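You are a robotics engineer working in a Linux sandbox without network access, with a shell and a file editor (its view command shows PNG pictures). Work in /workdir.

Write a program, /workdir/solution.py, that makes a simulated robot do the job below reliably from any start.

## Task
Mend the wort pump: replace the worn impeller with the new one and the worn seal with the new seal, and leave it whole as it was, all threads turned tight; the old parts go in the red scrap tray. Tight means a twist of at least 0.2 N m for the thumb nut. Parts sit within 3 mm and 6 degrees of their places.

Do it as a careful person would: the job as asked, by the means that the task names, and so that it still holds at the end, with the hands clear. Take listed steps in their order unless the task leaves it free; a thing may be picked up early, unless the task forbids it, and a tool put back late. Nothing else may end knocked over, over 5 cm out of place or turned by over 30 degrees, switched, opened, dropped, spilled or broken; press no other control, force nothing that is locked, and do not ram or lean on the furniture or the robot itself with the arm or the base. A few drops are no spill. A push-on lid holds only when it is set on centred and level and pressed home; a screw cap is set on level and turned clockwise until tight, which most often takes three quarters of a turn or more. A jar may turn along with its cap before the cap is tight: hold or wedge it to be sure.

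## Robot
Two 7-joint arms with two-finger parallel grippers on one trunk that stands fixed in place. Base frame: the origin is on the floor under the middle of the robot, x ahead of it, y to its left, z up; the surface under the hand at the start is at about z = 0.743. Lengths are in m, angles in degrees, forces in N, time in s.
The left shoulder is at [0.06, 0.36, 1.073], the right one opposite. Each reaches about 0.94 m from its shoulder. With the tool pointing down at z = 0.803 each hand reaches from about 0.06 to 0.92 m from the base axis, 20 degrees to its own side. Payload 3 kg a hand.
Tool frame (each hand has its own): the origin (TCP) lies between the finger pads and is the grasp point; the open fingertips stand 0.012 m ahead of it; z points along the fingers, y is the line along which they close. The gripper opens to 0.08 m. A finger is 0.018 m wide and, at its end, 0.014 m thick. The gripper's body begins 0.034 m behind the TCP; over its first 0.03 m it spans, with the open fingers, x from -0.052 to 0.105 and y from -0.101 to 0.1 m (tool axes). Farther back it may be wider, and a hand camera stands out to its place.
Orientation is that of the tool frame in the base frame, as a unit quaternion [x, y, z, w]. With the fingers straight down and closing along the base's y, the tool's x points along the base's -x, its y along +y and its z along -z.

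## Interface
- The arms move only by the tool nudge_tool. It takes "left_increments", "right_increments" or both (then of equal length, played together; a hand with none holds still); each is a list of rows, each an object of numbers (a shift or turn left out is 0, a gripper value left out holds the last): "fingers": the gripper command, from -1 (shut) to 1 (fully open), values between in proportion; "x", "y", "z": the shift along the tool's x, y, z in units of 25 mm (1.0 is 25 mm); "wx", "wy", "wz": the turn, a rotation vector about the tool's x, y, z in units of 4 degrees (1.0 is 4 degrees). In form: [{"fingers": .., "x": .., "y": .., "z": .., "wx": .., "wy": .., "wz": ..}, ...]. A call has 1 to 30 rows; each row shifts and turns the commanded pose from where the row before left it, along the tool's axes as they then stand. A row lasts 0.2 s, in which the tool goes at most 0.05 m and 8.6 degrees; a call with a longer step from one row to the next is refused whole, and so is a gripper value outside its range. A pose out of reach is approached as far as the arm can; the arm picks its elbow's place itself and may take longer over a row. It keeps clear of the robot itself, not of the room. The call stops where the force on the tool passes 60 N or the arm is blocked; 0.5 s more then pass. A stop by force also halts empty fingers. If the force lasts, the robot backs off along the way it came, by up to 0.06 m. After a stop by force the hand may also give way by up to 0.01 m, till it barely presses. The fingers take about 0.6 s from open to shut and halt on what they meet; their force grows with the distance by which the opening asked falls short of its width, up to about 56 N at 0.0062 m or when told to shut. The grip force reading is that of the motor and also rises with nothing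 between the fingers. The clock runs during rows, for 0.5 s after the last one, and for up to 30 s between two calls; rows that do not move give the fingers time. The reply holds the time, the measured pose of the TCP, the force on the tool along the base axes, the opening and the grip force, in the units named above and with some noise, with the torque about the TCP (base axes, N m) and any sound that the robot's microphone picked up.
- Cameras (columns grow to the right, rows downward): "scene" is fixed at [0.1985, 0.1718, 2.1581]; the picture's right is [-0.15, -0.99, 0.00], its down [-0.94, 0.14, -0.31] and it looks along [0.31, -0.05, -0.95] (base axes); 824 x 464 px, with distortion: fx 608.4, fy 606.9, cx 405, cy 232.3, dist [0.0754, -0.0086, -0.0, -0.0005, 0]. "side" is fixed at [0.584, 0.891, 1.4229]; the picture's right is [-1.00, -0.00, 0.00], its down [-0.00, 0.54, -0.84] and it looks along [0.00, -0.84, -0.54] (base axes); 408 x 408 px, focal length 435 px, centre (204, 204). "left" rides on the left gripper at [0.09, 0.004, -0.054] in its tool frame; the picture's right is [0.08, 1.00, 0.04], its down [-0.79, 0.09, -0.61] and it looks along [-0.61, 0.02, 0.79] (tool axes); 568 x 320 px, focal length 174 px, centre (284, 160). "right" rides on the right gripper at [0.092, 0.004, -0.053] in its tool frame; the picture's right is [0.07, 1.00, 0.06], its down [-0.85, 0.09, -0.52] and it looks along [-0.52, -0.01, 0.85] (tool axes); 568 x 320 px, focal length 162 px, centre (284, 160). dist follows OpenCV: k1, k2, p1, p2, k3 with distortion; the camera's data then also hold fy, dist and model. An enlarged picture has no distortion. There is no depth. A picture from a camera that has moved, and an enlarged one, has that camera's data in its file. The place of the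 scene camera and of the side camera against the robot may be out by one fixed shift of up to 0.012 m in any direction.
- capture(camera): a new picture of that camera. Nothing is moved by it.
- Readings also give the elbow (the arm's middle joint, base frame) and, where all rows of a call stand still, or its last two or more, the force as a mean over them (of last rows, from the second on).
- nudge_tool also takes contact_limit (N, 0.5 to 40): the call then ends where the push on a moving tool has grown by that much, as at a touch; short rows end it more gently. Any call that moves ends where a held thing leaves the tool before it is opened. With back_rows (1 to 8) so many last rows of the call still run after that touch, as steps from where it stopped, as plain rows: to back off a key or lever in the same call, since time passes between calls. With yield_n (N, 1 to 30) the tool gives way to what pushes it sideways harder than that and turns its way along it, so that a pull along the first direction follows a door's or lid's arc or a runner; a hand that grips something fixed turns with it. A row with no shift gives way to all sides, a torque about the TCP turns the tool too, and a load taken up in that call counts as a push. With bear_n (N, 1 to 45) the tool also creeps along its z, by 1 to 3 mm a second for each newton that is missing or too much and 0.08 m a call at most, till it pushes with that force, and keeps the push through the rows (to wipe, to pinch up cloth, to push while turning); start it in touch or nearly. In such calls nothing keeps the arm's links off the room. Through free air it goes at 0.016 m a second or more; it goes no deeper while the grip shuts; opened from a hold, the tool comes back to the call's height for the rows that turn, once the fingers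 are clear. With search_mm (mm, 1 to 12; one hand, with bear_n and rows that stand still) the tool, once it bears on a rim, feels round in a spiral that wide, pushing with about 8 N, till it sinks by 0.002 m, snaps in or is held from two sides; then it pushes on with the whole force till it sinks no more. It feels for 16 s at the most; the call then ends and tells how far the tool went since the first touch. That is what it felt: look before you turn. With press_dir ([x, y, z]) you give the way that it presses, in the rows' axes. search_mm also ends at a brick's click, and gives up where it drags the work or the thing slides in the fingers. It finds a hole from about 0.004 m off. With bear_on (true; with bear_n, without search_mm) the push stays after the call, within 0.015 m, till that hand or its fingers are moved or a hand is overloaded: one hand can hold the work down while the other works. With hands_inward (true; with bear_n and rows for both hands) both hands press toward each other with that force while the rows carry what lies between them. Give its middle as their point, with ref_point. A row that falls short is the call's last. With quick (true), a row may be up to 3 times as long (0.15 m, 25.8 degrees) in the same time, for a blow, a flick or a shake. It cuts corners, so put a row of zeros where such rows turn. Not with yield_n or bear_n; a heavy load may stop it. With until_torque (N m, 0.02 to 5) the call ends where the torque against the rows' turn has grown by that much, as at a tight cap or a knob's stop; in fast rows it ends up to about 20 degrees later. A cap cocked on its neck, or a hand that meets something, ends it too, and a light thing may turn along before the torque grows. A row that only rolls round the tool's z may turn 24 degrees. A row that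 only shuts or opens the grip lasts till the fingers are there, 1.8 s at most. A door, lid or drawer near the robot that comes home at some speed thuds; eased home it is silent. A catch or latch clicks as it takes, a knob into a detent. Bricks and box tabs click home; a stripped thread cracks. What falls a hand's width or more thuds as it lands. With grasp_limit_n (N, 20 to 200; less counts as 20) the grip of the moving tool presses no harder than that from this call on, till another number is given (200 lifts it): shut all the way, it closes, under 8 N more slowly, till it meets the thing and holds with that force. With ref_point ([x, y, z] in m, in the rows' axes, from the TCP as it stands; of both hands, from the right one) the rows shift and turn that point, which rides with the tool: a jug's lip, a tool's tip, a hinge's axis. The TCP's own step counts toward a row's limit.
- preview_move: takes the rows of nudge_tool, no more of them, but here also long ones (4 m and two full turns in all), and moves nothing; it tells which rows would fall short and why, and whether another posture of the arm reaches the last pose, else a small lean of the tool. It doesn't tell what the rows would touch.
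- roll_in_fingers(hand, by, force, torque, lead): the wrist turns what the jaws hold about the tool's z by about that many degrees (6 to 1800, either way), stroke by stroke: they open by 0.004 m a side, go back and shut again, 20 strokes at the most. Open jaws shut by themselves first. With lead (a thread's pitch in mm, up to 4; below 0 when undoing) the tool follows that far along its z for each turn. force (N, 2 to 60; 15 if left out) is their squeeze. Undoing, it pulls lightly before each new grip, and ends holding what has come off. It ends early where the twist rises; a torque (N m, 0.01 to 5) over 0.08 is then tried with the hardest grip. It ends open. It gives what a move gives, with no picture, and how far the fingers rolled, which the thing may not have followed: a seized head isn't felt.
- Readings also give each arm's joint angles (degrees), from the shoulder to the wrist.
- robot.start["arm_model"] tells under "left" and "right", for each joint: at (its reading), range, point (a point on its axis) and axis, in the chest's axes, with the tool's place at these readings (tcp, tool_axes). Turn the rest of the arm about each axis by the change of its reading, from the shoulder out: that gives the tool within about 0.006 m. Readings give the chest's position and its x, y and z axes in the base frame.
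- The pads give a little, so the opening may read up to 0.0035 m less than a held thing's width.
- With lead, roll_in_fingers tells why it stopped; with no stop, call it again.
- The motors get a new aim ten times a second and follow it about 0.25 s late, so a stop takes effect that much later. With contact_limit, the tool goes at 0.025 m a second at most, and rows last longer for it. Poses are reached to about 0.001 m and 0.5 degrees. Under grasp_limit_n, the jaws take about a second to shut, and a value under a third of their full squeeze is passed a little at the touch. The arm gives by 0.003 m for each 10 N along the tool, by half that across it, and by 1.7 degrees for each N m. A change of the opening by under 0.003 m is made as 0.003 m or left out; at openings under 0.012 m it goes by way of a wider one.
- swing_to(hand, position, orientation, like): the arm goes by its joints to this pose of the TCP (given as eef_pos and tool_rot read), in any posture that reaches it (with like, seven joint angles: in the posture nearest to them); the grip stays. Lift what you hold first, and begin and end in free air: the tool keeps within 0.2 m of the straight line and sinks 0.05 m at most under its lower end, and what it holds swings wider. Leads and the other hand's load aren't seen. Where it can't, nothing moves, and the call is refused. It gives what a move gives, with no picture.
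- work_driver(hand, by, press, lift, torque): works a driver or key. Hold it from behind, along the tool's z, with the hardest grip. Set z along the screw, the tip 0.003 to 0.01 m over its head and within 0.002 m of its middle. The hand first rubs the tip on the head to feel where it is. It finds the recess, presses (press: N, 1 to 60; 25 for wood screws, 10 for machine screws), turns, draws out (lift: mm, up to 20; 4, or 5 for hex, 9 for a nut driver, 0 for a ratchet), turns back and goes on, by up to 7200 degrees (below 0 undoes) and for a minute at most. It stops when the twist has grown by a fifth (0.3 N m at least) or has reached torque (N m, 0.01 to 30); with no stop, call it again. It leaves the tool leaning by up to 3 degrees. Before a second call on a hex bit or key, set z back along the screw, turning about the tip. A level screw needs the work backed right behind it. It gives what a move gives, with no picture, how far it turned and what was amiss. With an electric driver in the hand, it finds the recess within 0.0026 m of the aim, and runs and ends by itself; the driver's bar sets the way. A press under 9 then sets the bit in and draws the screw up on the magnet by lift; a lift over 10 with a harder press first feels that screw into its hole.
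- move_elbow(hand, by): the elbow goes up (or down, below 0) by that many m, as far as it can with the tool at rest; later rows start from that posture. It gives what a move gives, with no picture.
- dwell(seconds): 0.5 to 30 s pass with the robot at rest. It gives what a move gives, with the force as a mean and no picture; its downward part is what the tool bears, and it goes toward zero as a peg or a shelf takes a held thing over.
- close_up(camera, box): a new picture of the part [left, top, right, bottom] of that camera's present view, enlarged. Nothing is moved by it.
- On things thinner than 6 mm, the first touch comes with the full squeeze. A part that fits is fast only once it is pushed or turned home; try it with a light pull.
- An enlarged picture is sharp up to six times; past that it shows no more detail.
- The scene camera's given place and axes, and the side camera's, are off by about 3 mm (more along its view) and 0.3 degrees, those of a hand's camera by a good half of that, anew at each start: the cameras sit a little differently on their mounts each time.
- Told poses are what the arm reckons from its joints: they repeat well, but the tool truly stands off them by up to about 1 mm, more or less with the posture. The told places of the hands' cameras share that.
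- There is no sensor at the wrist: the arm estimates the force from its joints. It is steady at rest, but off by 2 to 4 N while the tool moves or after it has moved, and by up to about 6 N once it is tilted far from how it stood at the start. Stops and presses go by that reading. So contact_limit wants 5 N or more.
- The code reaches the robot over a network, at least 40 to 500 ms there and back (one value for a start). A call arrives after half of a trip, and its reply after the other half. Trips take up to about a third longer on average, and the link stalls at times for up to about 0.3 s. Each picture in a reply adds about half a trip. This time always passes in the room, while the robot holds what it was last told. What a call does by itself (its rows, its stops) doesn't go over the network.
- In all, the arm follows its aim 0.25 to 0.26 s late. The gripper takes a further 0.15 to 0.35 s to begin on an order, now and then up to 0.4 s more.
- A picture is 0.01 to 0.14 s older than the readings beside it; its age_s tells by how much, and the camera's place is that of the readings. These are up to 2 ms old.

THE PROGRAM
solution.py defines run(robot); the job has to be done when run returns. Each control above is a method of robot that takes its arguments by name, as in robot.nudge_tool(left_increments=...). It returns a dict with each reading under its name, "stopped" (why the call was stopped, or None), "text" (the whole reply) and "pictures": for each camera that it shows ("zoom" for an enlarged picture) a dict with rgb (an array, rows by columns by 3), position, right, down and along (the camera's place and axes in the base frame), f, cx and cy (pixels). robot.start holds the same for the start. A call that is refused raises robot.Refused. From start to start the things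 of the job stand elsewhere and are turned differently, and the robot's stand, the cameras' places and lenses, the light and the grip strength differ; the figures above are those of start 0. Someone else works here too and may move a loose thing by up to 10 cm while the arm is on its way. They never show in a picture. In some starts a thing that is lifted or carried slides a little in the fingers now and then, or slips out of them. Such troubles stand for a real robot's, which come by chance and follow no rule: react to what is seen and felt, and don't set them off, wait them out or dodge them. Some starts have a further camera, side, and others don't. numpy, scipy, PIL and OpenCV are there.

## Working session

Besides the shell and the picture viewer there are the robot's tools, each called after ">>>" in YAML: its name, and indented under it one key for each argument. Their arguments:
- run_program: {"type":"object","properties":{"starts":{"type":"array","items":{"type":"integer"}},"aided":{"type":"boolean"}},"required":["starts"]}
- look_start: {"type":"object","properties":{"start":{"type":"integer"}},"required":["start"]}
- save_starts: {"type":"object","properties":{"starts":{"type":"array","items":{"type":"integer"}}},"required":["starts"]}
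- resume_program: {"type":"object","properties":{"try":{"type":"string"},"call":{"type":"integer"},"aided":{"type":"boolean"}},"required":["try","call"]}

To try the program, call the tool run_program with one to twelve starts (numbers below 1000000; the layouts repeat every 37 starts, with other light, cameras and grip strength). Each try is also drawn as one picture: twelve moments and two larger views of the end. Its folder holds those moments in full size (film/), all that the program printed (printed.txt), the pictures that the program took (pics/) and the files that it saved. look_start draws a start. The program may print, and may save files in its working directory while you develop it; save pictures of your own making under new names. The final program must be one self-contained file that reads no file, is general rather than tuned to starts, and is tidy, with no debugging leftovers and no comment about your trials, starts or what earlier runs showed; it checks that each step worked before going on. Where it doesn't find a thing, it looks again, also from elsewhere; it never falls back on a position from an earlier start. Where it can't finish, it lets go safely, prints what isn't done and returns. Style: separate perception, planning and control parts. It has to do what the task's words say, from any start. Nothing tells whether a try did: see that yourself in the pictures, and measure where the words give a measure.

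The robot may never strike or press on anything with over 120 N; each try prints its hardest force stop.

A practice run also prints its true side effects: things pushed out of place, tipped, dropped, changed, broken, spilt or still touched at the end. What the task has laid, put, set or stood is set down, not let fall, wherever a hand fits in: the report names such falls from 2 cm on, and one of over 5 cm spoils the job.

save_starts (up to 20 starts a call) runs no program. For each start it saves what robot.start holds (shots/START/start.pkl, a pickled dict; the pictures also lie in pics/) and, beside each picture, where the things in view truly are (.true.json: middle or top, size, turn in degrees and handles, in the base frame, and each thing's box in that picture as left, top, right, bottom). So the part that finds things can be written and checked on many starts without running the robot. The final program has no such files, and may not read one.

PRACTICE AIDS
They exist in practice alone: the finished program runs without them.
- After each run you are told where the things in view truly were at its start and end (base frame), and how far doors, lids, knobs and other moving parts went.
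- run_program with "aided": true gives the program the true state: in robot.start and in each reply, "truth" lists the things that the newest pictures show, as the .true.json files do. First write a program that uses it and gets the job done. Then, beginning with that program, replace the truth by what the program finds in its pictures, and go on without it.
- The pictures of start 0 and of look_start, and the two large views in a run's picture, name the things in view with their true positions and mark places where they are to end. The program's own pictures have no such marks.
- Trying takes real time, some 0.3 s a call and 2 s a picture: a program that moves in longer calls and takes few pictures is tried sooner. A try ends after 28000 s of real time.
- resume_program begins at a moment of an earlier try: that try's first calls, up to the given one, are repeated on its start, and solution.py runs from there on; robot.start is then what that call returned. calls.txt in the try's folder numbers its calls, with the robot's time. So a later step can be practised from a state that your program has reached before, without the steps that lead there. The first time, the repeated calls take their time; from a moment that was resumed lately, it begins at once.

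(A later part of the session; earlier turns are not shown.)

```bash
cd /workdir && cat src/3_plan.py
```

```text
# ======================================================================================================
# Planning
# ======================================================================================================

UPPER_ARM, FOREARM, ARM_SPAN, WRIST_BACK, WRIST_ASIDE = 0.327, 0.393, 0.713, 0.207, 0.088
YAW_RANGE = {'left': (-190, 100), 'right': (-100, 190)}     # from the bearing of the hand off its shoulder
LEAN_RANGE = (-62, 32)      # with a standing part on the table; above 0 the hand's camera goes down
LOW_LEANS = (-52, 20)       # the same with a fallen part

# The hand as balls (x, y, z, radius) in its tool frame: palm, plug, camera with its bracket, and neck.
HAND_BALLS = np.array([(x, y, -0.052, 0.018) for x in (-0.008, 0.008) for y in np.linspace(-0.084, 0.084, 9)]
                      + [(-0.032, 0, -0.075, 0.02), (0.089, 0, -0.062, 0.027), (0.05, 0, -0.085, 0.02),
                         (0, 0, -0.13, 0.055), (0, 0, -0.2, 0.06)])
# One shut finger: the face of its tip, its pad and its root.
FINGER_BALLS = np.array([(x, y, 0.0105, 0.0015) for x in np.linspace(-0.008, 0.008, 5) for y in np.linspace(0.001, 0.013, 4)]
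                        + [(0, 0.009, -0.004, 0.009), (0, 0.016, -0.022, 0.012)])
LONG_WAY = 0.12         # from this distance on an empty hand is swung by the joints, and may stray and sink

Grip = namedtuple('Grip', 'reach lean pose')
Strokes = namedtuple('Strokes', 'reach lean low high')


class Bench:
    """What is known of the table and the things on it. Obstacles are posts: upright cylinders (x, y, top, radius)."""

    def __init__(self, pump, tray, parts, spots, clutter):
        self.pump, self.tray, self.parts = pump, tray, parts
        self.spots = spots          # places on the table, well inside its edges
        self.clutter = clutter      # posts of the things that are no part of the job

    @property
    def table_z(self):
        return self.pump.foot[2]

    def adopt(self, part):
        """Count a part that was mapped as clutter among the parts. A seal's rest stays, as a place to keep off."""
        self.parts.append(part)
        self.clutter = self.clutter[apart(self.clutter, part.top) > part.radius + 0.042]
        if part.kind is SEAL:
            self.clutter = np.vstack([self.clutter, (*at(part.top, self.table_z), 0.055)])

    def move_tray(self, tray):
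        """What lies in the tray goes along with it."""
        turn = about_z(tray.yaw - self.tray.yaw)
        for part in self.parts:
            if self.in_tray(part.middle) and part.foot[2] < self.table_z + TRAY_H:
                part.top, part.axes = tray.middle + turn @ (part.top - self.tray.middle), turn @ part.axes
        self.tray = tray

    def floor_z(self, point):
        """The height of the pump's base plate, the tray's floor or the table, whichever is at this point."""
        if apart(point, self.pump.foot) < PLATE_R * self.pump.scale:
            return self.pump.axis(PLATE_Z)[2]
        return self.tray.middle[2] if self.in_tray(point) else self.table_z

    def in_tray(self, point, margin=0.0):
        inside = np.abs((point - self.tray.middle) @ about_z(self.tray.yaw))[:2] + margin
        return bool(np.all(inside < [self.tray.length / 2, self.tray.width / 2]))

    def posts(self, *without):
        pump, tray = self.pump, self.tray
        posts = [(*pump.axis(top), radius * pump.scale)
                 for top, radius in ((PLATE_Z, PLATE_R), (FLANGE_Z, FLANGE_R), (SPIGOT_Z, SPIGOT_R))]
        posts += [(*top, 0.003) for top in (pump.axis(PIN_Z), *pump.studs(STUD_Z))]
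        along, across = (tray.length / 2 - 0.003) * heading(tray.yaw), (tray.width / 2 - 0.003) * heading(tray.yaw + 90)
        for wall, run in ((along, across), (-along, across), (across, along), (-across, along)):
            posts += [(*at(tray.middle + wall + share * run, self.table_z + TRAY_H), 0.004)
                      for share in np.linspace(-1, 1, 15)]
        for part in self.parts:
            if part not in without and part.kind is COVER:
                posts += [(*part.top, INLET_R * part.scale), (*part.top - 0.036 * part.scale * UP, part.radius)]
            elif part not in without:
                posts.append((*part.top, part.radius))
        return np.vstack([posts, self.clutter])


class Hold:
    """How a part sits in a hand: its top and axes in the tool frame, and the hand's lean that sets it upright.

    One that is held on its head can only be brought on to its side.
    """

    def __init__(self, part, pos, tool, seen=None):
        self.part, self.top, self.axes = part, (part.top - pos) @ tool, tool.T @ part.axes
        self.seen = seen        # the top and axes as the hand's camera sees them
        lean = wrap(np.degrees(np.arctan2(-self.axes[0, 2], -self.axes[2, 2])) + 60) - 60
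        self.lean = LOW_LEANS[0] if lean < -110 else np.clip(lean, *LEAN_RANGE) * (abs(lean) > 1.5)
        upright = tool_axes(Pose(pos, 0.0, self.lean)) @ self.axes
        self.turn = bearing(upright[:, 0])      # the part's yaw less the hand's
        self.depth = part.rise(np.degrees(np.arccos(np.clip(upright[2, 2], -1, 1))))

    def pose_for(self, top, yaw):
        """The hand pose with this yaw that holds the part upright with its top there."""
        pose = Pose(top, yaw, self.lean)
        return shifted(pose, -tool_axes(pose) @ self.top)

    def placed(self, pos, tool):
        """The part's top and axes with the hand there."""
        return pos + tool @ self.top, tool @ self.axes

    def balls(self, pose):
        """Balls round the part's lower rim."""
        top, axes = self.placed(pose.pos, tool_axes(pose))
        rim = (self.part.radius - 0.005) * heading(np.arange(0, 360, 30)) - (self.part.height - 0.005) * UP
        return np.column_stack([top + rim @ axes.T, np.full(len(rim), 0.005)])


class Reach:
    """Where one arm can go and what room it takes."""

    def __init__(self, side, shoulder):
        self.side, self.shoulder, self.table_z = side, shoulder, ROUGH_TABLE_Z

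    def wrist(self, pose):
        along = tool_axes(pose)[:, 2]
        neck = pose.pos - WRIST_BACK * along
        inward = self.shoulder - neck
        return neck + WRIST_ASIDE * unit(inward - (inward @ along) * along)

    def _arm_angles(self, pose):
        """With the elbow up: the arm's bearing and the slopes of upper arm and forearm."""
        offset = self.wrist(pose) - self.shoulder
        length = min(np.linalg.norm(offset), ARM_SPAN)
        slope = np.arctan2(offset[2], np.hypot(*offset[:2]))
        bends = [np.arccos((near ** 2 + length ** 2 - far ** 2) / (2 * near * length))
                 for near, far in ((UPPER_ARM, FOREARM), (FOREARM, UPPER_ARM))]
        return bearing(offset), slope + bends[0], slope - bends[1]

    def _elbow_and_wrist(self, pose):
        turn, *slopes = self._arm_angles(pose)
        limbs = [length * (np.cos(slope) * heading(turn) + np.sin(slope) * UP)
                 for length, slope in zip((UPPER_ARM, FOREARM), slopes)]
        return self.shoulder + np.cumsum(limbs, axis=0)

    def posture(self, pose):
        """Joint angles near those that reach the pose with the elbow up and the upper arm not twisted."""
        turn, upper, fore = self._arm_angles(pose)
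        upper, fore, mirror = np.degrees(upper), np.degrees(fore), np.sign(self.shoulder[1])
        return [-mirror * turn, 75 - upper, 0, upper - fore + 27, 0, fore + 78, mirror * (pose.yaw - turn)]

    def slack(self, pose):
        """How much farther the arm could stretch."""
        return ARM_SPAN - np.linalg.norm(self.wrist(pose) - self.shoulder)

    def allows(self, pose):
        """Whether the pose is in reach, with the hand's body clear of the table."""
        lowest = pose.pos[2] + (HAND_BALLS[:, :3] @ tool_axes(pose)[2] - HAND_BALLS[:, 3]).min()
        return self.slack(pose) >= 0 and lowest > self.table_z + 0.006

    def yaws(self, point, period, phase=0.0):
        """The yaws, whole periods from phase, that the wrist can take at this point."""
        low, high = bearing(point - self.shoulder) + np.array(YAW_RANGE[self.side])
        return np.arange(low + (phase - low) % period, high, period)

    def strain(self, pose):
        """From 0 with the wrist in the middle of its turn to 1 at either end."""
        low, high = YAW_RANGE[self.side]
        return abs(2 * (pose.yaw - bearing(pose.pos - self.shoulder)) - low - high) / (high - low)

    def nearest(self, pose):
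        """The pose drawn level toward the shoulder until it is in reach."""
        return shifted(pose, 1.15 * min(self.slack(pose), 0) * heading(bearing(pose.pos - self.shoulder)))

    def balls(self, pose, opening=None, hold=None):
        """The hand and forearm as balls in the base frame; with the fingers if an opening is given, and with the load."""
        local = HAND_BALLS
        if opening is not None:
            finger = FINGER_BALLS + [0, opening / 2, 0, 0]
            local = np.vstack([local, finger, finger * [1, -1, 1, 1]])
        elbow, wrist = self._elbow_and_wrist(pose)
        bulge = wrist + 0.075 * heading(bearing(wrist - self.shoulder) + 90)
        balls = [np.column_stack([pose.pos + local[:, :3] @ tool_axes(pose).T, local[:, 3]]),
                 [(*point, 0.06) for point in (bulge, *np.linspace(wrist, elbow - 0.06 * UP, 5))]]
        return np.vstack(balls + ([hold.balls(pose)] if hold else []))

    def rest(self):
        """A pose beside the work, out of the scene camera's way."""
        return Pose(self.shoulder + [0.22, 0.24 * np.sign(self.shoulder[1]), 0.05], 0.0, 0.0)


def gap(balls, posts):
    """The least distance between any ball and any post; below 0 where they overlap."""
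    out = apart(balls[:, None], posts) - posts[:, 3]
    up = balls[:, None, 2] - posts[:, 2]
    distance = np.where((out > 0) & (up > 0), np.hypot(out, up), np.maximum(out, up))
    return float((distance - balls[:, None, 3]).min())


def best_pose(reach, poses, posts, opening, hold=None, cost=None, least=0.002):
    """Of the poses in reach and at least so clear of the posts, the one with fair room and least cost; else None."""
    cost = cost or reach.strain
    rated = [(gap(reach.balls(pose, opening, hold), posts), cost(pose), pose) for pose in poses if reach.allows(pose)]
    rated = [(min(room, 0.02) - 0.01 * price, pose) for room, price, pose in rated if room > least and price < np.inf]
    return max(rated, key=lambda entry: entry[0])[1] if rated else None


def plan_path(reach, start, goal, bench, hold=None):
    """The corners of a way up, across and down that clears everything. A load is carried as low as it can be."""
    def corners(z):
        return [raised(pose, max(z - pose.pos[2], 0)) for pose in (start, goal)] + [goal]

    posts, distance = bench.posts(hold and hold.part), apart(start.pos, goal.pos)
    hang = max(FINGERTIP, hold.depth + hold.top[2] if hold else 0)
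    near = apart(np.linspace(start.pos, goal.pos, 12)[:, None], posts).min(axis=0) < 0.3
    safe = posts[near, 2].max(initial=bench.table_z + 0.05) + hang + 0.07
    if distance < 0.005 and abs(start.yaw - goal.yaw) + abs(start.lean - goal.lean) < 5:
        return corners(max(start.pos[2], goal.pos[2]))
    if hold or distance < LONG_WAY:
        margin = 0.015 if distance < LONG_WAY else 0.025
        for z in np.arange(max(start.pos[2], goal.pos[2]), safe, 0.01):
            up, over, _ = corners(z)
            if all(gap(reach.balls(pose, 0.06, hold), posts) > margin for pose in [up] + line(up, over, 0.02, 12)):
                return corners(z)
    return corners(safe)


def touch_pose(reach, point, lean):
    """The pose, facing away from the shoulder, in which the lowest part of the fingertips is at this point."""
    pose = Pose(point, bearing(point - reach.shoulder), lean)
    return shifted(pose, -tool_axes(pose) @ (0.008 * np.sign(lean), 0, FINGERTIP))


def least_lean(reach, points):
    """The least lean with which the fingertips reach all these points."""
    return next((lean for lean in range(0, 20, 4) if min(reach.slack(touch_pose(reach, point, lean)) for point in points) > 0), 20)


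def opening_for(part):
    return part.grip_width + (0.018 if part.kind in (NUT, COVER) else 0.015)


def wall_grip(seal, yaw, quarter, lean):
    """The pose with the seal's wall between the fingertips, on the side a quarter turn from the hand's yaw."""
    out = unit(np.cross(seal.axes[:, 2], heading(yaw + quarter - 90)))
    return Pose(seal.top + (seal.radius - seal.grip_width / 2) * out - seal.grip_depth * UP, yaw, lean)


def grip_poses(reach, part, lean):
    """The ways to take a part: a seal by its wall, an impeller by two vane tips, the others by the top.

    One that has fallen over is taken across its head, so leaning that the opposite lean will stand it up.
    """
    point = part.top - part.grip_depth * UP
    if part.kind is SEAL:
        return [wall_grip(part, yaw, quarter, lean) for yaw in reach.yaws(point, 15) for quarter in (-90, 90)]
    if part.tilt < 30:
        period, phase = (60, part.yaw + 90) if part.kind is IMPELLER else (15, part.yaw)
        return [Pose(point, yaw, lean) for yaw in reach.yaws(point, period, phase)]
    head, way = part.top - 0.008 * part.axes[:, 2], bearing(part.axes[:, 2])
    if part.tilt > 150:
        poses = [Pose(head + 0.0045 * UP, yaw, LOW_LEANS[1]) for yaw in reach.yaws(head, 30)]
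    else:
        poses = [Pose(head, yaw, lean + low) for turn, low in zip((0, 180), LOW_LEANS) for yaw in reach.yaws(head, 360, way + turn)]
    return [shifted(pose, -0.0055 * tool_axes(pose)[:, 2]) for pose in poses]


def plan_grip(reaches, part, bench, lean=0, cost=None):
    """Which arm takes a part, and how: with this lean if it can be, and by the first arm if that can; else None."""
    posts = bench.posts(part)
    for least, more, reach in product((0.007, 0.002), (0, 12, -12, 22, -22, 32, -32, 42, -42), reaches):
        pose = best_pose(reach, grip_poses(reach, part, lean + more), posts, opening_for(part), cost=cost, least=least)
        if pose:
            return Grip(reach, lean + more, pose)
    return None


def amend_grip(grip, part, bench):
    """The pose most like the planned one, now that the part has been seen from near; else None."""
    return best_pose(grip.reach, grip_poses(grip.reach, part, grip.lean), bench.posts(part), opening_for(part), least=0,
                     cost=lambda pose: abs(pose.yaw - grip.pose.yaw) / 20 + apart(pose.pos, grip.pose.pos) / 0.01)


def plan_perched_grip(reach, seal, bench):
    """How to take a seal that lies askew on the pump, with nothing but its wall between the fingers; else None."""
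    posts = bench.posts(seal)
    for deeper in (0.0025, 0.001, -0.0005):
        poses = [raised(wall_grip(seal, yaw, quarter, 0.0), -deeper) for yaw in reach.yaws(seal.top, 3) for quarter in (-90, 90)]
        poses = [pose for pose in poses if gap(reach.balls(pose, seal.grip_width), posts) > 0.001]
        pose = best_pose(reach, poses, posts, opening_for(seal), cost=lambda pose: 0.1 * reach.strain(pose), least=0.001)
        if pose:
            return pose
    return None


def plan_spots(reaches, part, bench):
    """Roomy places on the table, near the pump, where all these arms can easily take the part; the best first."""
    posts = bench.posts(part)
    room = (apart(bench.spots[:, None], posts) - posts[:, 3] - 0.04 * (posts[:, 2] > bench.table_z + 0.08)).min(axis=1)
    distance = np.array([apart(bench.spots, reach.shoulder) for reach in reaches])
    slack = np.minimum(ARM_SPAN + WRIST_ASIDE - 0.01 - distance, distance - 0.28).min(axis=0)
    merit = np.minimum(room - part.radius, 0.075) + 0.5 * np.minimum(slack, 0.1) - 0.15 * apart(bench.spots, bench.pump.foot)
    fit = (room > part.radius + 0.015) & (slack > 0.04)
    return [at(spot, bench.table_z) for spot in bench.spots[fit][distinct_best(merit[fit], bench.spots[fit], 6, 0.04)]]


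def plan_set_down(reach, hold, yaw, places, bench):
    """The hand pose that stands the held part on one of these places, with little turning from this yaw; else None."""
    poses = [hold.pose_for(place + hold.depth * UP, turned) for place in places for turned in reach.yaws(place, 15, yaw)]
    return best_pose(reach, poses, bench.posts(hold.part), opening_for(hold.part), hold,
                     cost=lambda pose: abs(pose.yaw - yaw) / 360 + 0.3 * reach.strain(pose), least=0.005)


def tray_places(tray):
    """Places in either half of the tray."""
    return [tray.middle + along * tray.length * heading(tray.yaw) + across * heading(tray.yaw + 90)
            for along in (-0.22, 0.22) for across in (0, -0.009, 0.009)]


def plan_search(part, bench, reach=0.13):
    """Patches (middle, reach) of the level surfaces on which a part may be, from where it was last known outward."""
    middles = at(part.top, bench.table_z) + box_of_shifts((0.55, 0.8, 0), 2 * reach)
    patches = [(middle, reach + 0.01) for middle in middles if np.abs(bench.spots - middle).max(axis=1).min() < reach + 0.11]
    if part.lost and apart(part.top, bench.pump.foot) < reach:
        patches += [(part.seat.top - part.height * UP, 0.01), (bench.pump.axis(FLANGE_Z), FLANGE_R)]
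    return sorted(patches, key=lambda patch: np.linalg.norm(patch[0] - part.foot))


def plan_lookout(reach, place, bench):
    """A pose high over the place, with the hand's camera on the side away from the pump."""
    posts = bench.posts()
    point = reach.shoulder + max(apart(place, reach.shoulder), 0.28) * heading(bearing(place - reach.shoulder))
    point = at(point, posts[apart(posts, point) < 0.25, 2].max(initial=bench.table_z + 0.15) + 0.08)
    yaw = min(reach.yaws(point, 15)[2:-2], key=lambda yaw: abs(wrap(yaw - bearing(bench.pump.foot - place))))
    return reach.nearest(Pose(point, yaw, 0.0))


def plan_strokes(reaches, top, posts, leans=(0, 4, -4, 7, -7, 10, -10, 13, -13, 16, -16)):
    """The arm, its lean, and the lowest and highest yaw for turning a nut whose top is here."""
    options = []
    for lean, reach in product(leans, reaches):
        yaws = reach.yaws(top, 5)
        runs, count = ndimage.label([reach.slack(Pose(top + 0.02 * UP, yaw, lean)) >= 0
                                     and gap(reach.balls(Pose(top, yaw, lean)), posts) > 0.005 for yaw in yaws])
        spans = [yaws[runs == run + 1] for run in range(count)]
        options += [(np.ptp(span) - 5 * abs(lean), Strokes(reach, lean, span[0], span[-1])) for span in spans if len(span) > 9]
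        if any(merit > 170 for merit, _ in options):
            break
    if not options:
        raise Trouble('a nut is out of reach')
    return max(options, key=lambda option: option[0])[1]
```

```bash
cd /workdir && cat src/4_control.py
```

```text
# ======================================================================================================
# Control
# ======================================================================================================

FULL_GRIP = 200
TOUCH = 7       # the push that counts as a touch, in N


class Link:
    """Passes calls to the robot and keeps the newest readings."""

    def __init__(self, robot):
        self.robot, self.readings = robot, dict(robot.start)

    def call(self, name, **arguments):
        try:
            reply = getattr(self.robot, name)(**arguments)
        except self.robot.Refused as refusal:
            raise Refusal(f'{name} was refused: {refusal}') from refusal
        self.readings.update(reply)
        return reply


class Arm:
    """Moves one hand. Rows add to the commanded pose, which is not read out, so it is tracked here as the aim."""

    def __init__(self, link, side):
        self.link, self.side = link, side
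        chest = np.array(link.readings['chest position'])
        self.reach = Reach(side, chest + link.readings['arm_model'][side]['point'][0])
        self.hold = None
        self.take_aim()

    def _read(self, name):
        return np.array(self.link.readings[f'{self.side}_{name}'], float)

    pos = property(lambda self: self._read('eef_pos'))
    axes = property(lambda self: Rotation.from_quat(self._read('tool_rot')).as_matrix())
    width = property(lambda self: float(self._read('width')))
    force = property(lambda self: self._read('ft_force'))
    twist = property(lambda self: self._read('torque')[2])

    @property
    def pose(self):
        """The measured pose; the last joint tells which whole turn the yaw is in."""
        axes = self.axes
        roll = self._read('joint angles')[6] * (1 if self.side == 'left' else -1)
        rough = bearing(self.pos - self.reach.shoulder) + roll
        return Pose(self.pos, rough + wrap(bearing(axes[:, 1]) - 90 - rough), np.degrees(np.arcsin(-axes[2, 0])))

    def centred(self, point):
        """The point moved to midway between the fingers, where the middle of a gripped thing must be."""
        closing = heading(self.pose.yaw + 90)
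        return point + closing * (closing @ (self.pos - point))

    def take_aim(self):
        """Reckon the next move from where the hand is measured to be."""
        self.aim, self._aim_axes, self._free_moves = self.pose, self.axes, 0
        if abs(self.aim.lean) < 2:
            self.aim = self.aim._replace(lean=0.0)

    def _trim_aim(self):
        """In free air the hand stands at its aim, give or take friction: average that out over the moves."""
        error = self.pos - self.aim.pos
        self._free_moves = 1 if np.linalg.norm(error) > 0.002 else min(self._free_moves + 1, 8)
        turn = Rotation.from_matrix(self._aim_axes.T @ self.axes).as_rotvec()
        self.aim = shifted(self.aim, error / self._free_moves)
        self._aim_axes = self._aim_axes @ Rotation.from_rotvec(turn / self._free_moves).as_matrix()

    def nudge(self, rows, **options):
        return self._call('nudge_tool', **{f'{self.side}_increments': rows}, **options)

    def _call(self, name, **arguments):
        """Returns why the hand stopped short, or None."""
        reply = self.link.call(name, **arguments)
        stopped = reply['stopped'] or ('out of reach' if 'out of reach' in reply['text'] else None)
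        if self.hold:
            part = self.hold.part
            part.top, part.axes = self.hold.placed(self.pos, self.axes)
            if 'left the tool' in (stopped or '') or self.width < 0.4 * part.grip_width:
                self.hold, part.lost = None, True
                self.take_aim()
                raise Trouble(f'the {part.name} slipped out of the fingers')
        return stopped

    def follow(self, poses, opening=None, **limits):
        """Go through the poses, a row each, with the fingers going to this opening. Returns why it stopped short, or None."""
        for first in range(0, len(poses), 30):
            rows, pos, axes = [], self.aim.pos, self._aim_axes
            for pose in poses[first:first + 30]:
                shift = axes.T @ (pose.pos - pos) / 0.025
                turn = Rotation.from_matrix(axes.T @ tool_axes(pose)).as_rotvec(degrees=True) / 4
                rows.append(dict(zip(('x', 'y', 'z', 'wx', 'wy', 'wz'), np.round([*shift, *turn], 6).tolist())))
                pos, axes = pose.pos, tool_axes(pose)
            if opening is not None:
                rows[0]['fingers'] = self._fingers(opening)
            stopped = self.nudge(rows, **limits)
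            if stopped and "row's line" in stopped and np.linalg.norm(pos - self.aim.pos) > 0.001:
                way = unit(pos - self.aim.pos)
                self.aim = shifted(self.aim, way * (way @ (self.pos - self.aim.pos)))
            elif stopped:
                self.take_aim()
            if stopped:
                return stopped
            self.aim, self._aim_axes = pose, axes
        return None

    def move(self, pose, step=0.01, turn=8, **options):
        return self.follow(line(self.aim, pose, step, turn), **options)

    def fly(self, corners, opening=None):
        """Go through free air from corner to corner, as far as they are in reach; gently with a load."""
        poses = []
        for start, end in zip([self.aim] + corners, corners):
            poses += map(self.reach.nearest, line(start, end, 0.018 if self.hold else 0.03, 8))
        stopped = self.follow(poses, opening)
        if stopped and np.linalg.norm(self.pos - poses[-1].pos) > 0.005:
            raise Trouble(f'the {self.side} hand was stopped on its way: {stopped}')
        self._trim_aim()

    def travel(self, up, over, goal, opening=None):
        """Fly up, across and down. The joints take an empty hand a long way, which undoes the twist that rows give the arm."""
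        if up.pos[2] > self.aim.pos[2] + 0.001:
            self.fly([up])
        if apart(up.pos, over.pos) > LONG_WAY and not self.hold:
            self._swing(self.reach.nearest(over))
        self.fly([over, goal], opening)

    def _swing(self, pose):
        """Go to the pose by the joints, if the robot finds a way."""
        try:
            stopped = self._call('swing_to', hand=self.side, position=pose.pos.tolist(),
                                 orientation=Rotation.from_matrix(tool_axes(pose)).as_quat().tolist(),
                                 like=[float(angle) for angle in self.reach.posture(pose)])
        except Refusal:
            return
        self.take_aim()
        if stopped:
            raise Trouble(f'the {self.side} hand was stopped on its way: {stopped}')

    def creep(self, pose, step=0.004):
        """Go slowly toward the pose. Returns whether something was met."""
        return bool(self.move(pose, step, contact_limit=TOUCH))

    def touch(self, pose):
        """Creep at a pace fit to meet something hard."""
        return self.creep(pose, 0.0018)

    def roll(self, yaw, rise=0.0, **limits):
        """Turn about the vertical, rising evenly. Returns why the hand stopped short, or None."""
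        end = raised(self.aim, rise)._replace(yaw=yaw)
        if self.aim.lean:
            return self.move(end, **limits)
        return self.follow([self.aim] + line(self.aim, end, 0.01, 22.5), **limits)

    def push(self, depth):
        """Aim this far below the present aim (above it if negative). Returns whether the hand goes along."""
        before, self._free_moves = self.pos[2], 0
        self.move(raised(self.aim, -depth), step=0.003)
        return (before - self.pos[2]) / depth > 0.55

    def press(self, z, most):
        """Push down until the hand stalls at about height z. Returns whether it does before it lags by most."""
        while self.pos[2] - self.aim.pos[2] < most:
            before = self.pos[2]
            self.push(np.clip(min(before - z, most - before + self.aim.pos[2]), 0.003, 0.009))
            if before - self.pos[2] < 0.0007 and self.pos[2] < z + 0.002 and self.pos[2] - self.aim.pos[2] > 0.005:
                return self.pos[2] > z - 0.0025
        return False

    def ease(self):
        """Stop pushing or pulling."""
        self.move(self.aim._replace(pos=at(self.aim.pos, self.pos[2])))

    def stir(self, depth, radius):
        """Aim this much lower and circle in a widening spiral, so that what the fingers hold slips onto its seat."""
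        middle = raised(self.aim, -depth)
        self.follow([shifted(middle, share * radius * heading(1080 * share)) for share in np.linspace(0.15, 1, 24)] + [middle])

    def feel_for_hole(self, force, reach_mm):
        """Bear down and feel round in a spiral until the held part sinks."""
        down = -self.axes[2]
        self.nudge([{'x': 0.0}] * 2, bear_n=force, search_mm=reach_mm, press_dir=down.tolist())
        self.take_aim()

    @staticmethod
    def _fingers(opening):
        return float(np.clip(opening / 0.04 - 1, -1, 1))

    def open(self, opening):
        self.hold = None
        self.nudge([{'fingers': self._fingers(opening)}], grasp_limit_n=FULL_GRIP)

    def shut(self, force=FULL_GRIP):
        """Returns the width of what is held."""
        self.nudge([{'fingers': -1.0}], grasp_limit_n=force)
        return self.width


class Camera:
    """Takes pictures with the scene camera, or with the one on an arm's hand."""

    def __init__(self, link, name, arm=None):
        self.link, self.name, self.arm = link, name, arm
        self.error = np.zeros(3)        # true place less told place; of a hand's camera, in tool axes
        self._lessons = 0
        self.first, self._first_frame = self._view(link.robot.start['pictures'][name]), self._frame()

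    def _frame(self):
        return (self.arm.pos, self.arm.axes) if self.arm else (np.zeros(3), np.eye(3))

    def _view(self, picture):
        pos, axes = self._frame()
        return View(picture, axes @ self.error, (pos, axes, self.arm.width) if self.arm else None)

    def learn(self, miss):
        """Take into the mean error that a thing was truly this far from where it was seen."""
        self._lessons += 1
        self.error = self.error + miss @ self._frame()[1] / self._lessons

    def whole(self):
        return self._view(self.link.call('capture', camera=self.name)['pictures'][self.name])

    def close(self, point, radius):
        """An enlarged view of what lies within radius of the point."""
        (pos, axes), (first_pos, first_axes) = self._frame(), self._first_frame
        point = first_pos + first_axes @ axes.T @ (point - pos)
        size = np.array(self.first.rgb.shape[1::-1])
        half = np.minimum(max(radius * self.first.focal[0] / max(self.first.depth(point), 0.01), size[1] / 12), size / 2)
        middle = np.clip(self.first.pixels(point), half, size - half)
        box = np.round([*(middle - half), *(middle + half)]).astype(int).tolist()
        return self._view(self.link.call('close_up', camera=self.name, box=box)['pictures']['zoom'])
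```

```bash
cd /workdir && cat src/5_handling.py
```

```text
# ======================================================================================================
# The job
# ======================================================================================================

SEEN, SURE = 0.5, 0.75      # the share of a part's outline that must be found in a picture, and that ends a search
HOVER = 0.06                # how far above a grip the hand looks at the part
TRIES = 5


def gather(looks):
    """The sightings of one look after another, until one is beyond doubt."""
    sightings = []
    for look in looks:
        sightings += look
        if any(sighting.support > SURE for sighting in look):
            break
    return sightings


class Handler:
    """Finds, takes, carries and sets down parts with either hand. One hand works at a time; the other rests."""

    def __init__(self, robot):
        link = Link(robot)
        self.arms = {side: Arm(link, side) for side in SIDES}
        self.cameras = {side: Camera(link, side, arm) for side, arm in self.arms.items()}
        self.scene = Camera(link, 'scene')
        self.bench = None
        self.mirages = []       # the tops of sightings that did not bear a nearer look

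    @property
    def fitter(self):
        """The arm that works on the pump."""
        return self.nearest_arm(self.bench.pump.studs(0))

    def reaches(self, first):
        return [first.reach] + [arm.reach for arm in self.arms.values() if arm is not first]

    def nearest_arm(self, points):
        return min(self.arms.values(), key=lambda arm: apart(points, arm.reach.shoulder).max())

    def rest(self, but=None):
        for arm in self.arms.values():
            if arm is not but and apart(arm.pos, arm.reach.rest().pos) > 0.03:
                arm.travel(*plan_path(arm.reach, arm.aim, arm.reach.rest(), self.bench))

    def go(self, arm, goal, opening=None):
        self.rest(but=arm)
        arm.travel(*plan_path(arm.reach, arm.aim, goal, self.bench, arm.hold), opening)

    # ---- Looking

    def calibrate(self):
        """Draw both hands back and see by their fingers how their cameras sit."""
        for side, arm in self.arms.items():
            camera, rest = self.cameras[side], arm.reach.rest()
            for yaw in (0, 40, -40):
                arm.fly([rest._replace(yaw=yaw)], 0.08)
                error = camera_error(camera.close(arm.pos, 0.036))
                if error is not None:
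                    camera.error = camera.error + error
                    break

    def survey(self):
        """Find the pump, the tray and the room on the table. Returns the tops of the nuts."""
        for guess in pump_candidates(self.scene.whole()):
            view = self.scene.close(guess.axis(0.17), 0.1)
            found = measure_pump([view], guess, 0.008, 0)
            if found:
                break
        else:
            raise Trouble('the pump was not seen')
        rough = found[0]
        self.map_bench(rough)
        self.bench.parts = [Part('cover', COVER, rough.scale, Seat(rough.axis(COVER_Z + 0.02), 0.0))]
        arm, views = self.fitter, []
        for yaw in sorted(arm.reach.yaws(rough.foot, 120, rough.outlet + 60), reverse=arm.side == 'left'):
            self.go(arm, Pose(rough.axis(COVER_Z) + 0.07 * UP, yaw, 0.0), 0.08)
            views.append(self.cameras[arm.side].close(rough.axis(NUT_SEATED_Z), 0.065))
        found = measure_pump(views, rough, 0.028, 0.028)
        if not found:
            raise Trouble('the pump could not be measured')
        seen, knobs = found
        lean = least_lean(arm.reach, [seen.axis(COVER_Z)])
        top_z = self.feel_height(arm, [seen.axis(COVER_Z)], lean)
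        spots = plan_spots([arm.reach], Part('fingers', NUT, 1), self.bench)
        table_z = self.feel_height(arm, [at(spot, seen.foot[2]) for spot in spots], lean)
        pump = Pump(at(seen.foot, table_z), (top_z - table_z) / COVER_Z, seen.outlet)
        self.scene.error = self.scene.error + fixed_camera_error(view, rough, pump)
        self.map_bench(pump)
        return knobs + pump.axis(COVER_Z) - seen.axis(COVER_Z)

    def map_bench(self, pump):
        self.rest()
        views = [self.scene.whole()] + [camera.first for camera in self.cameras.values()]
        tray = next(filter(None, (find_tray(view, pump) for view in views)), None)
        if not tray:
            raise Trouble('the scrap tray was not seen')
        floor = box_of_shifts((tray.length / 2 - 0.01, tray.width / 2 - 0.01, 0), 0.02) @ about_z(tray.yaw).T
        known = [(*point, 0.005) for point in tray.middle + floor + TRAY_H * UP]
        for arm in self.arms.values():
            arm.reach.table_z = pump.foot[2]
        self.bench = Bench(pump, tray, [], *map_table(views, pump, known + [(*pump.axis(COVER_Z), PLATE_R * pump.scale)]))

    def feel_height(self, arm, points, lean):
        """The height of a surface, felt with the fingertips at one of these points where it was seen."""
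        for point in points:
            pose = touch_pose(arm.reach, point, lean)
            self.go(arm, raised(pose, 0.04), 0.012)
            if not arm.creep(raised(pose, 0.008)):
                arm.touch(raised(pose, -0.012))
            if not arm.push(0.004) and abs(arm.pos[2] - pose.pos[2]) < 0.008:
                return point[2] + arm.pos[2] - pose.pos[2]
        raise Trouble('nothing was felt where a surface was seen')

    def unclaimed(self, part, sightings):
        """The sightings that are not of another part of the same kind."""
        others = [other for other in self.bench.parts if other is not part and other.kind is part.kind and not other.lost]
        return [sighting for sighting in sightings if sighting.support > SEEN
                and all(np.linalg.norm(sighting.top - other.top) > part.radius for other in others)]

    def accept(self, part, sightings):
        """Put the part where it was best seen. Returns whether it was seen at all."""
        if sightings:
            part.top, part.axes, _ = max(sightings, key=lambda sighting: sighting.support)
            part.felt = part.lost = False
            part.fitted = part.kind is not NUT and self.bench.pump.carries(part)
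        return bool(sightings)

    def glimpse(self, arm, part):
        """Sightings of a part from the hand that hovers over it."""
        view = self.cameras[arm.side].close(part.middle, part.radius + 0.03)
        if part.kind is SEAL:
            return self.unclaimed(part, find_ring(view, part, part.top, self.bench.table_z + np.array([0, TRAY_FLOOR, REST_H])))
        tilts = sorted(TILTS[part.kind], key=lambda tilt: abs(tilt - part.tilt))
        place = at(part.middle, part.top[2] - part.rise(tilts[0]))
        return gather(self.unclaimed(part, find_resting(view, part, tilt, place, 0.025))
                      for tilt in (tilts[:1] if part.fitted else tilts))

    def look_on_pump(self, part):
        """See how a part lies on the pump, from further sides if need be. Returns whether it is there."""
        def look_from(yaw):
            self.go(arm, Pose(above, yaw, 0.0), 0.08)
            return self.glimpse(arm, part)

        arm, above = self.fitter, part.seat.top + (HOVER + FINGERTIP) * UP
        yaws = sorted(arm.reach.yaws(above, 90, arm.aim.yaw), key=lambda yaw: abs(yaw - arm.aim.yaw))
        return self.accept(part, gather(map(look_from, yaws)))

    def confirm(self, arm, part, learn=False):
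        """Sight a part; where its place was known by touch and it is seen near there, that place stands.

        With learn, the difference is put down to the camera.
        """
        top, axes, felt = part.top, part.axes, part.felt
        if not self.accept(part, self.glimpse(arm, part)):
            return False
        if felt and np.linalg.norm(top - part.top) < (0.005 if learn else 0.002):
            if learn:
                self.cameras[arm.side].learn(top - part.top)
            part.top, part.felt = top, True
            if part.kind is NUT or np.abs(axes - part.axes).max() < 0.025:
                part.axes = axes
        return True

    def search(self, part):
        """Look for a part: in its seat if it was lost near there, then all over with the scene camera, then from the hands."""
        patches = plan_search(part, self.bench)
        if part.lost and apart(part.top, part.seat.top) < 0.06 and not self.doubt(part.seat.top):
            part.top, part.axes = part.seat.top, about_z(part.seat.yaw)
            if self.look_on_pump(part):
                return
        for from_hands in (False, True):
            looks = (self.scan(self.camera_over(place, from_hands), part, place, reach) for place, reach in patches)
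            if self.accept(part, gather(looks)):
                return
        raise Missing(f'the {part.name} was not found')

    def doubt(self, top):
        return 0.2 * sum(np.linalg.norm(top - mirage) < 0.01 for mirage in self.mirages)

    def camera_over(self, place, from_hands):
        """Get a free view of the place, for the scene camera or for that of the nearer hand. Returns the camera."""
        if not from_hands:
            self.rest()
            return self.scene
        arm = self.nearest_arm(place)
        self.go(arm, plan_lookout(arm.reach, place, self.bench), 0.08)
        return self.cameras[arm.side]

    def scan(self, camera, part, place, reach):
        """Sightings of a part on one patch. A seal is put half way between its floor and the height of its rest."""
        def on_its_floor(top, axes, support):
            top = view.at_height(top, top[2] + max(self.bench.floor_z(top) - place[2], REST_H / 2 * (part.kind is SEAL)))
            return Sighting(top, axes, support - self.doubt(top))

        view = camera.close(place, reach + max(part.radius, part.height))
        return gather(self.unclaimed(part, [on_its_floor(*seen) for seen in find_resting(view, part, tilt, place, reach)])
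                      for tilt in TILTS[part.kind])

    def gauge(self, arm):
        """See how the held part sits, and follow what it has slid in the fingers since the last look."""
        part, before = arm.hold.part, arm.hold.seen
        view = self.cameras[arm.side].close(part.middle, part.radius + 0.02)
        top, axes, support = find_held(view, part, part.top, part.axes)[0]
        if support < SEEN:
            arm.shut()
            return
        if part.kind is SEAL:
            part.top, part.axes = top, axes
        elif before:
            shift, swing = top - arm.pos - arm.axes @ before[0], axes @ (arm.axes @ before[1]).T
            if np.linalg.norm(np.cross(shift, unit(top - view.place))) < 0.0008 and np.linalg.norm(swing[:2, 2]) < 0.03:
                return
            part.top, part.axes = part.top + shift, swing @ part.axes
        arm.hold = Hold(part, arm.pos, arm.axes, ((top - arm.pos) @ arm.axes, arm.axes.T @ axes))

    def check_tray(self, arm):
        """Look at the tray from the hand that holds a part over it. Returns whether it is seen in its place."""
        bench = self.bench
        tray = find_tray_again(self.cameras[arm.side].whole(), bench.pump, bench.tray)
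        if tray and apart(tray.middle, bench.tray.middle) < 0.012 and abs(tray.yaw - bench.tray.yaw) < 8:
            return True
        if not tray:
            self.park(arm, [arm.reach])
            self.rest()
            tray = find_tray_again(self.scene.whole(), bench.pump, bench.tray)
        if not tray:
            raise Trouble('the scrap tray was not seen')
        bench.move_tray(tray)
        return False

    # ---- Moving parts

    def grasp(self, arm, part, grip, force=FULL_GRIP):
        """Go down to the grip and shut. Returns whether the part is held; if not, the hand is open above it again."""
        above = arm.aim
        arm.move(raised(grip, 0.035))
        arm.creep(grip)
        if arm.pos[2] < grip.pos[2] + 0.003 and abs(arm.shut(force) - part.grip_width) < 0.0015 + 0.06 * part.grip_width:
            if part.kind is not SEAL:
                part.top = arm.centred(part.top)
            arm.hold = Hold(part, arm.pos, arm.axes)
            self.gauge(arm)
            return True
        arm.open(opening_for(part))
        arm.move(above)
        return False

    def seize(self, part, first, lean=0, cost=None):
        """Grip a part where it stands, with this arm if that can. Returns the arm that holds it."""
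        misses = 0
        for _ in range(2 * TRIES):
            grip, planned = plan_grip(self.reaches(first), part, self.bench, lean, cost), part.top
            if grip:
                arm = self.arms[grip.reach.side]
                self.go(arm, raised(grip.pose, HOVER), opening_for(part))
            if not grip or misses == 2 or not (self.confirm(arm, part) or part.fitted):
                self.mirages.append(planned)
                part.lost, misses = True, 0
                self.search(part)
            elif np.linalg.norm(planned - part.top) < 0.015:
                pose = amend_grip(grip, part, self.bench)
                if pose and self.grasp(arm, part, pose):
                    return arm
                misses += 1
        raise Trouble(f'the {part.name} could not be gripped')

    def bring(self, part, arm, lean=0, cost=None):
        """Get a part into this hand with about this lean, if need be by way of a place that is handier."""
        for _ in range(TRIES):
            taker = self.seize(part, arm, lean, cost)
            if taker is arm and abs(arm.hold.lean - lean) < 8:
                return
            self.park(taker, [taker.reach, arm.reach])
        raise Trouble(f'the {part.name} could not be got into the {arm.side} hand')

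    def let_go(self, arm, opening=None):
        """Stop pressing, open and rise."""
        opening = opening or opening_for(arm.hold.part)
        arm.ease()
        arm.open(opening)
        arm.fly([raised(arm.aim, 0.005), raised(arm.aim, 0.015), raised(arm.aim, HOVER)])

    def set_down(self, arm, pose):
        """Stand the held part where this pose was to put it, and see that it is there."""
        part = arm.hold.part
        foot = arm.hold.placed(pose.pos, tool_axes(pose))[0] - arm.hold.depth * UP
        self.gauge(arm)
        pose = arm.hold.pose_for(foot + arm.hold.depth * UP, pose.yaw)
        arm.move(raised(pose, 0.03))
        if arm.creep(raised(pose, 0.012)):
            raise Trouble(f'something is in the way of the {part.name}')
        arm.touch(raised(pose, -0.015))
        self.let_go(arm)
        part.top = at(part.foot if part.tilt < 30 else part.middle, foot[2] + part.height)
        part.axes, part.felt = about_z(part.yaw), part.kind is not SEAL
        if not self.confirm(arm, part, learn=abs(arm.aim.lean) < 18):
            part.lost = True
            self.search(part)

    def park(self, arm, reaches):
        """Stand the held part on the table where these arms can take it."""
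        for spot in plan_spots(reaches, arm.hold.part, self.bench):
            pose = plan_set_down(arm.reach, arm.hold, arm.aim.yaw, [spot], self.bench)
            if pose:
                self.go(arm, raised(pose, HOVER))
                return self.set_down(arm, pose)
        raise Trouble(f'no room to put the {arm.hold.part.name} down')

    def free_hands(self):
        """Get the hands empty and clear of the work."""
        for arm in self.arms.values():
            if apart(arm.pos, arm.reach.rest().pos) > 0.03 or arm.hold:
                arm.take_aim()
                if arm.hold and not arm.hold.part.fitted:
                    arm.move(arm.reach.nearest(raised(arm.aim, HOVER)), step=0.004)
                    self.park(arm, [arm.reach])
                else:
                    self.let_go(arm, min(arm.width + 0.008, 0.08))

    def lower_loads(self):
        """As a last resort, leave what is still held on whatever is under it."""
        for arm in self.arms.values():
            if arm.hold:
                arm.touch(arm.aim._replace(pos=at(arm.aim.pos, self.bench.table_z)))
                self.let_go(arm)

    def recover(self):
        """After a mishap: free the hands, search for what is lost, and take a nut that has fallen on the pump off it."""
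        self.free_hands()
        for part in self.bench.parts if self.bench else []:
            if part.lost:
                self.search(part)
            if part.kind is NUT and not part.fitted and self.bench.pump.carries(part):
                arm = self.seize(part, self.fitter)
                self.park(arm, [arm.reach])

    def scrap(self, part):
        """Put a part into the tray, from the hand that holds it or from the table."""
        for _ in range(2 * TRIES):
            nearest = self.nearest_arm(self.bench.tray.middle)
            arm = next((arm for arm in self.arms.values() if arm.hold), None)
            if not arm and self.bench.in_tray(part.middle, part.radius):
                return
            arm = arm or self.seize(part, nearest)
            pose = plan_set_down(arm.reach, arm.hold, arm.aim.yaw, tray_places(self.bench.tray), self.bench)
            if not pose:
                self.park(arm, [arm.reach, nearest.reach])
                continue
            self.go(arm, raised(pose, HOVER))
            if self.check_tray(arm):
                self.set_down(arm, pose)
        raise Trouble(f'the {part.name} did not get into the tray')
```

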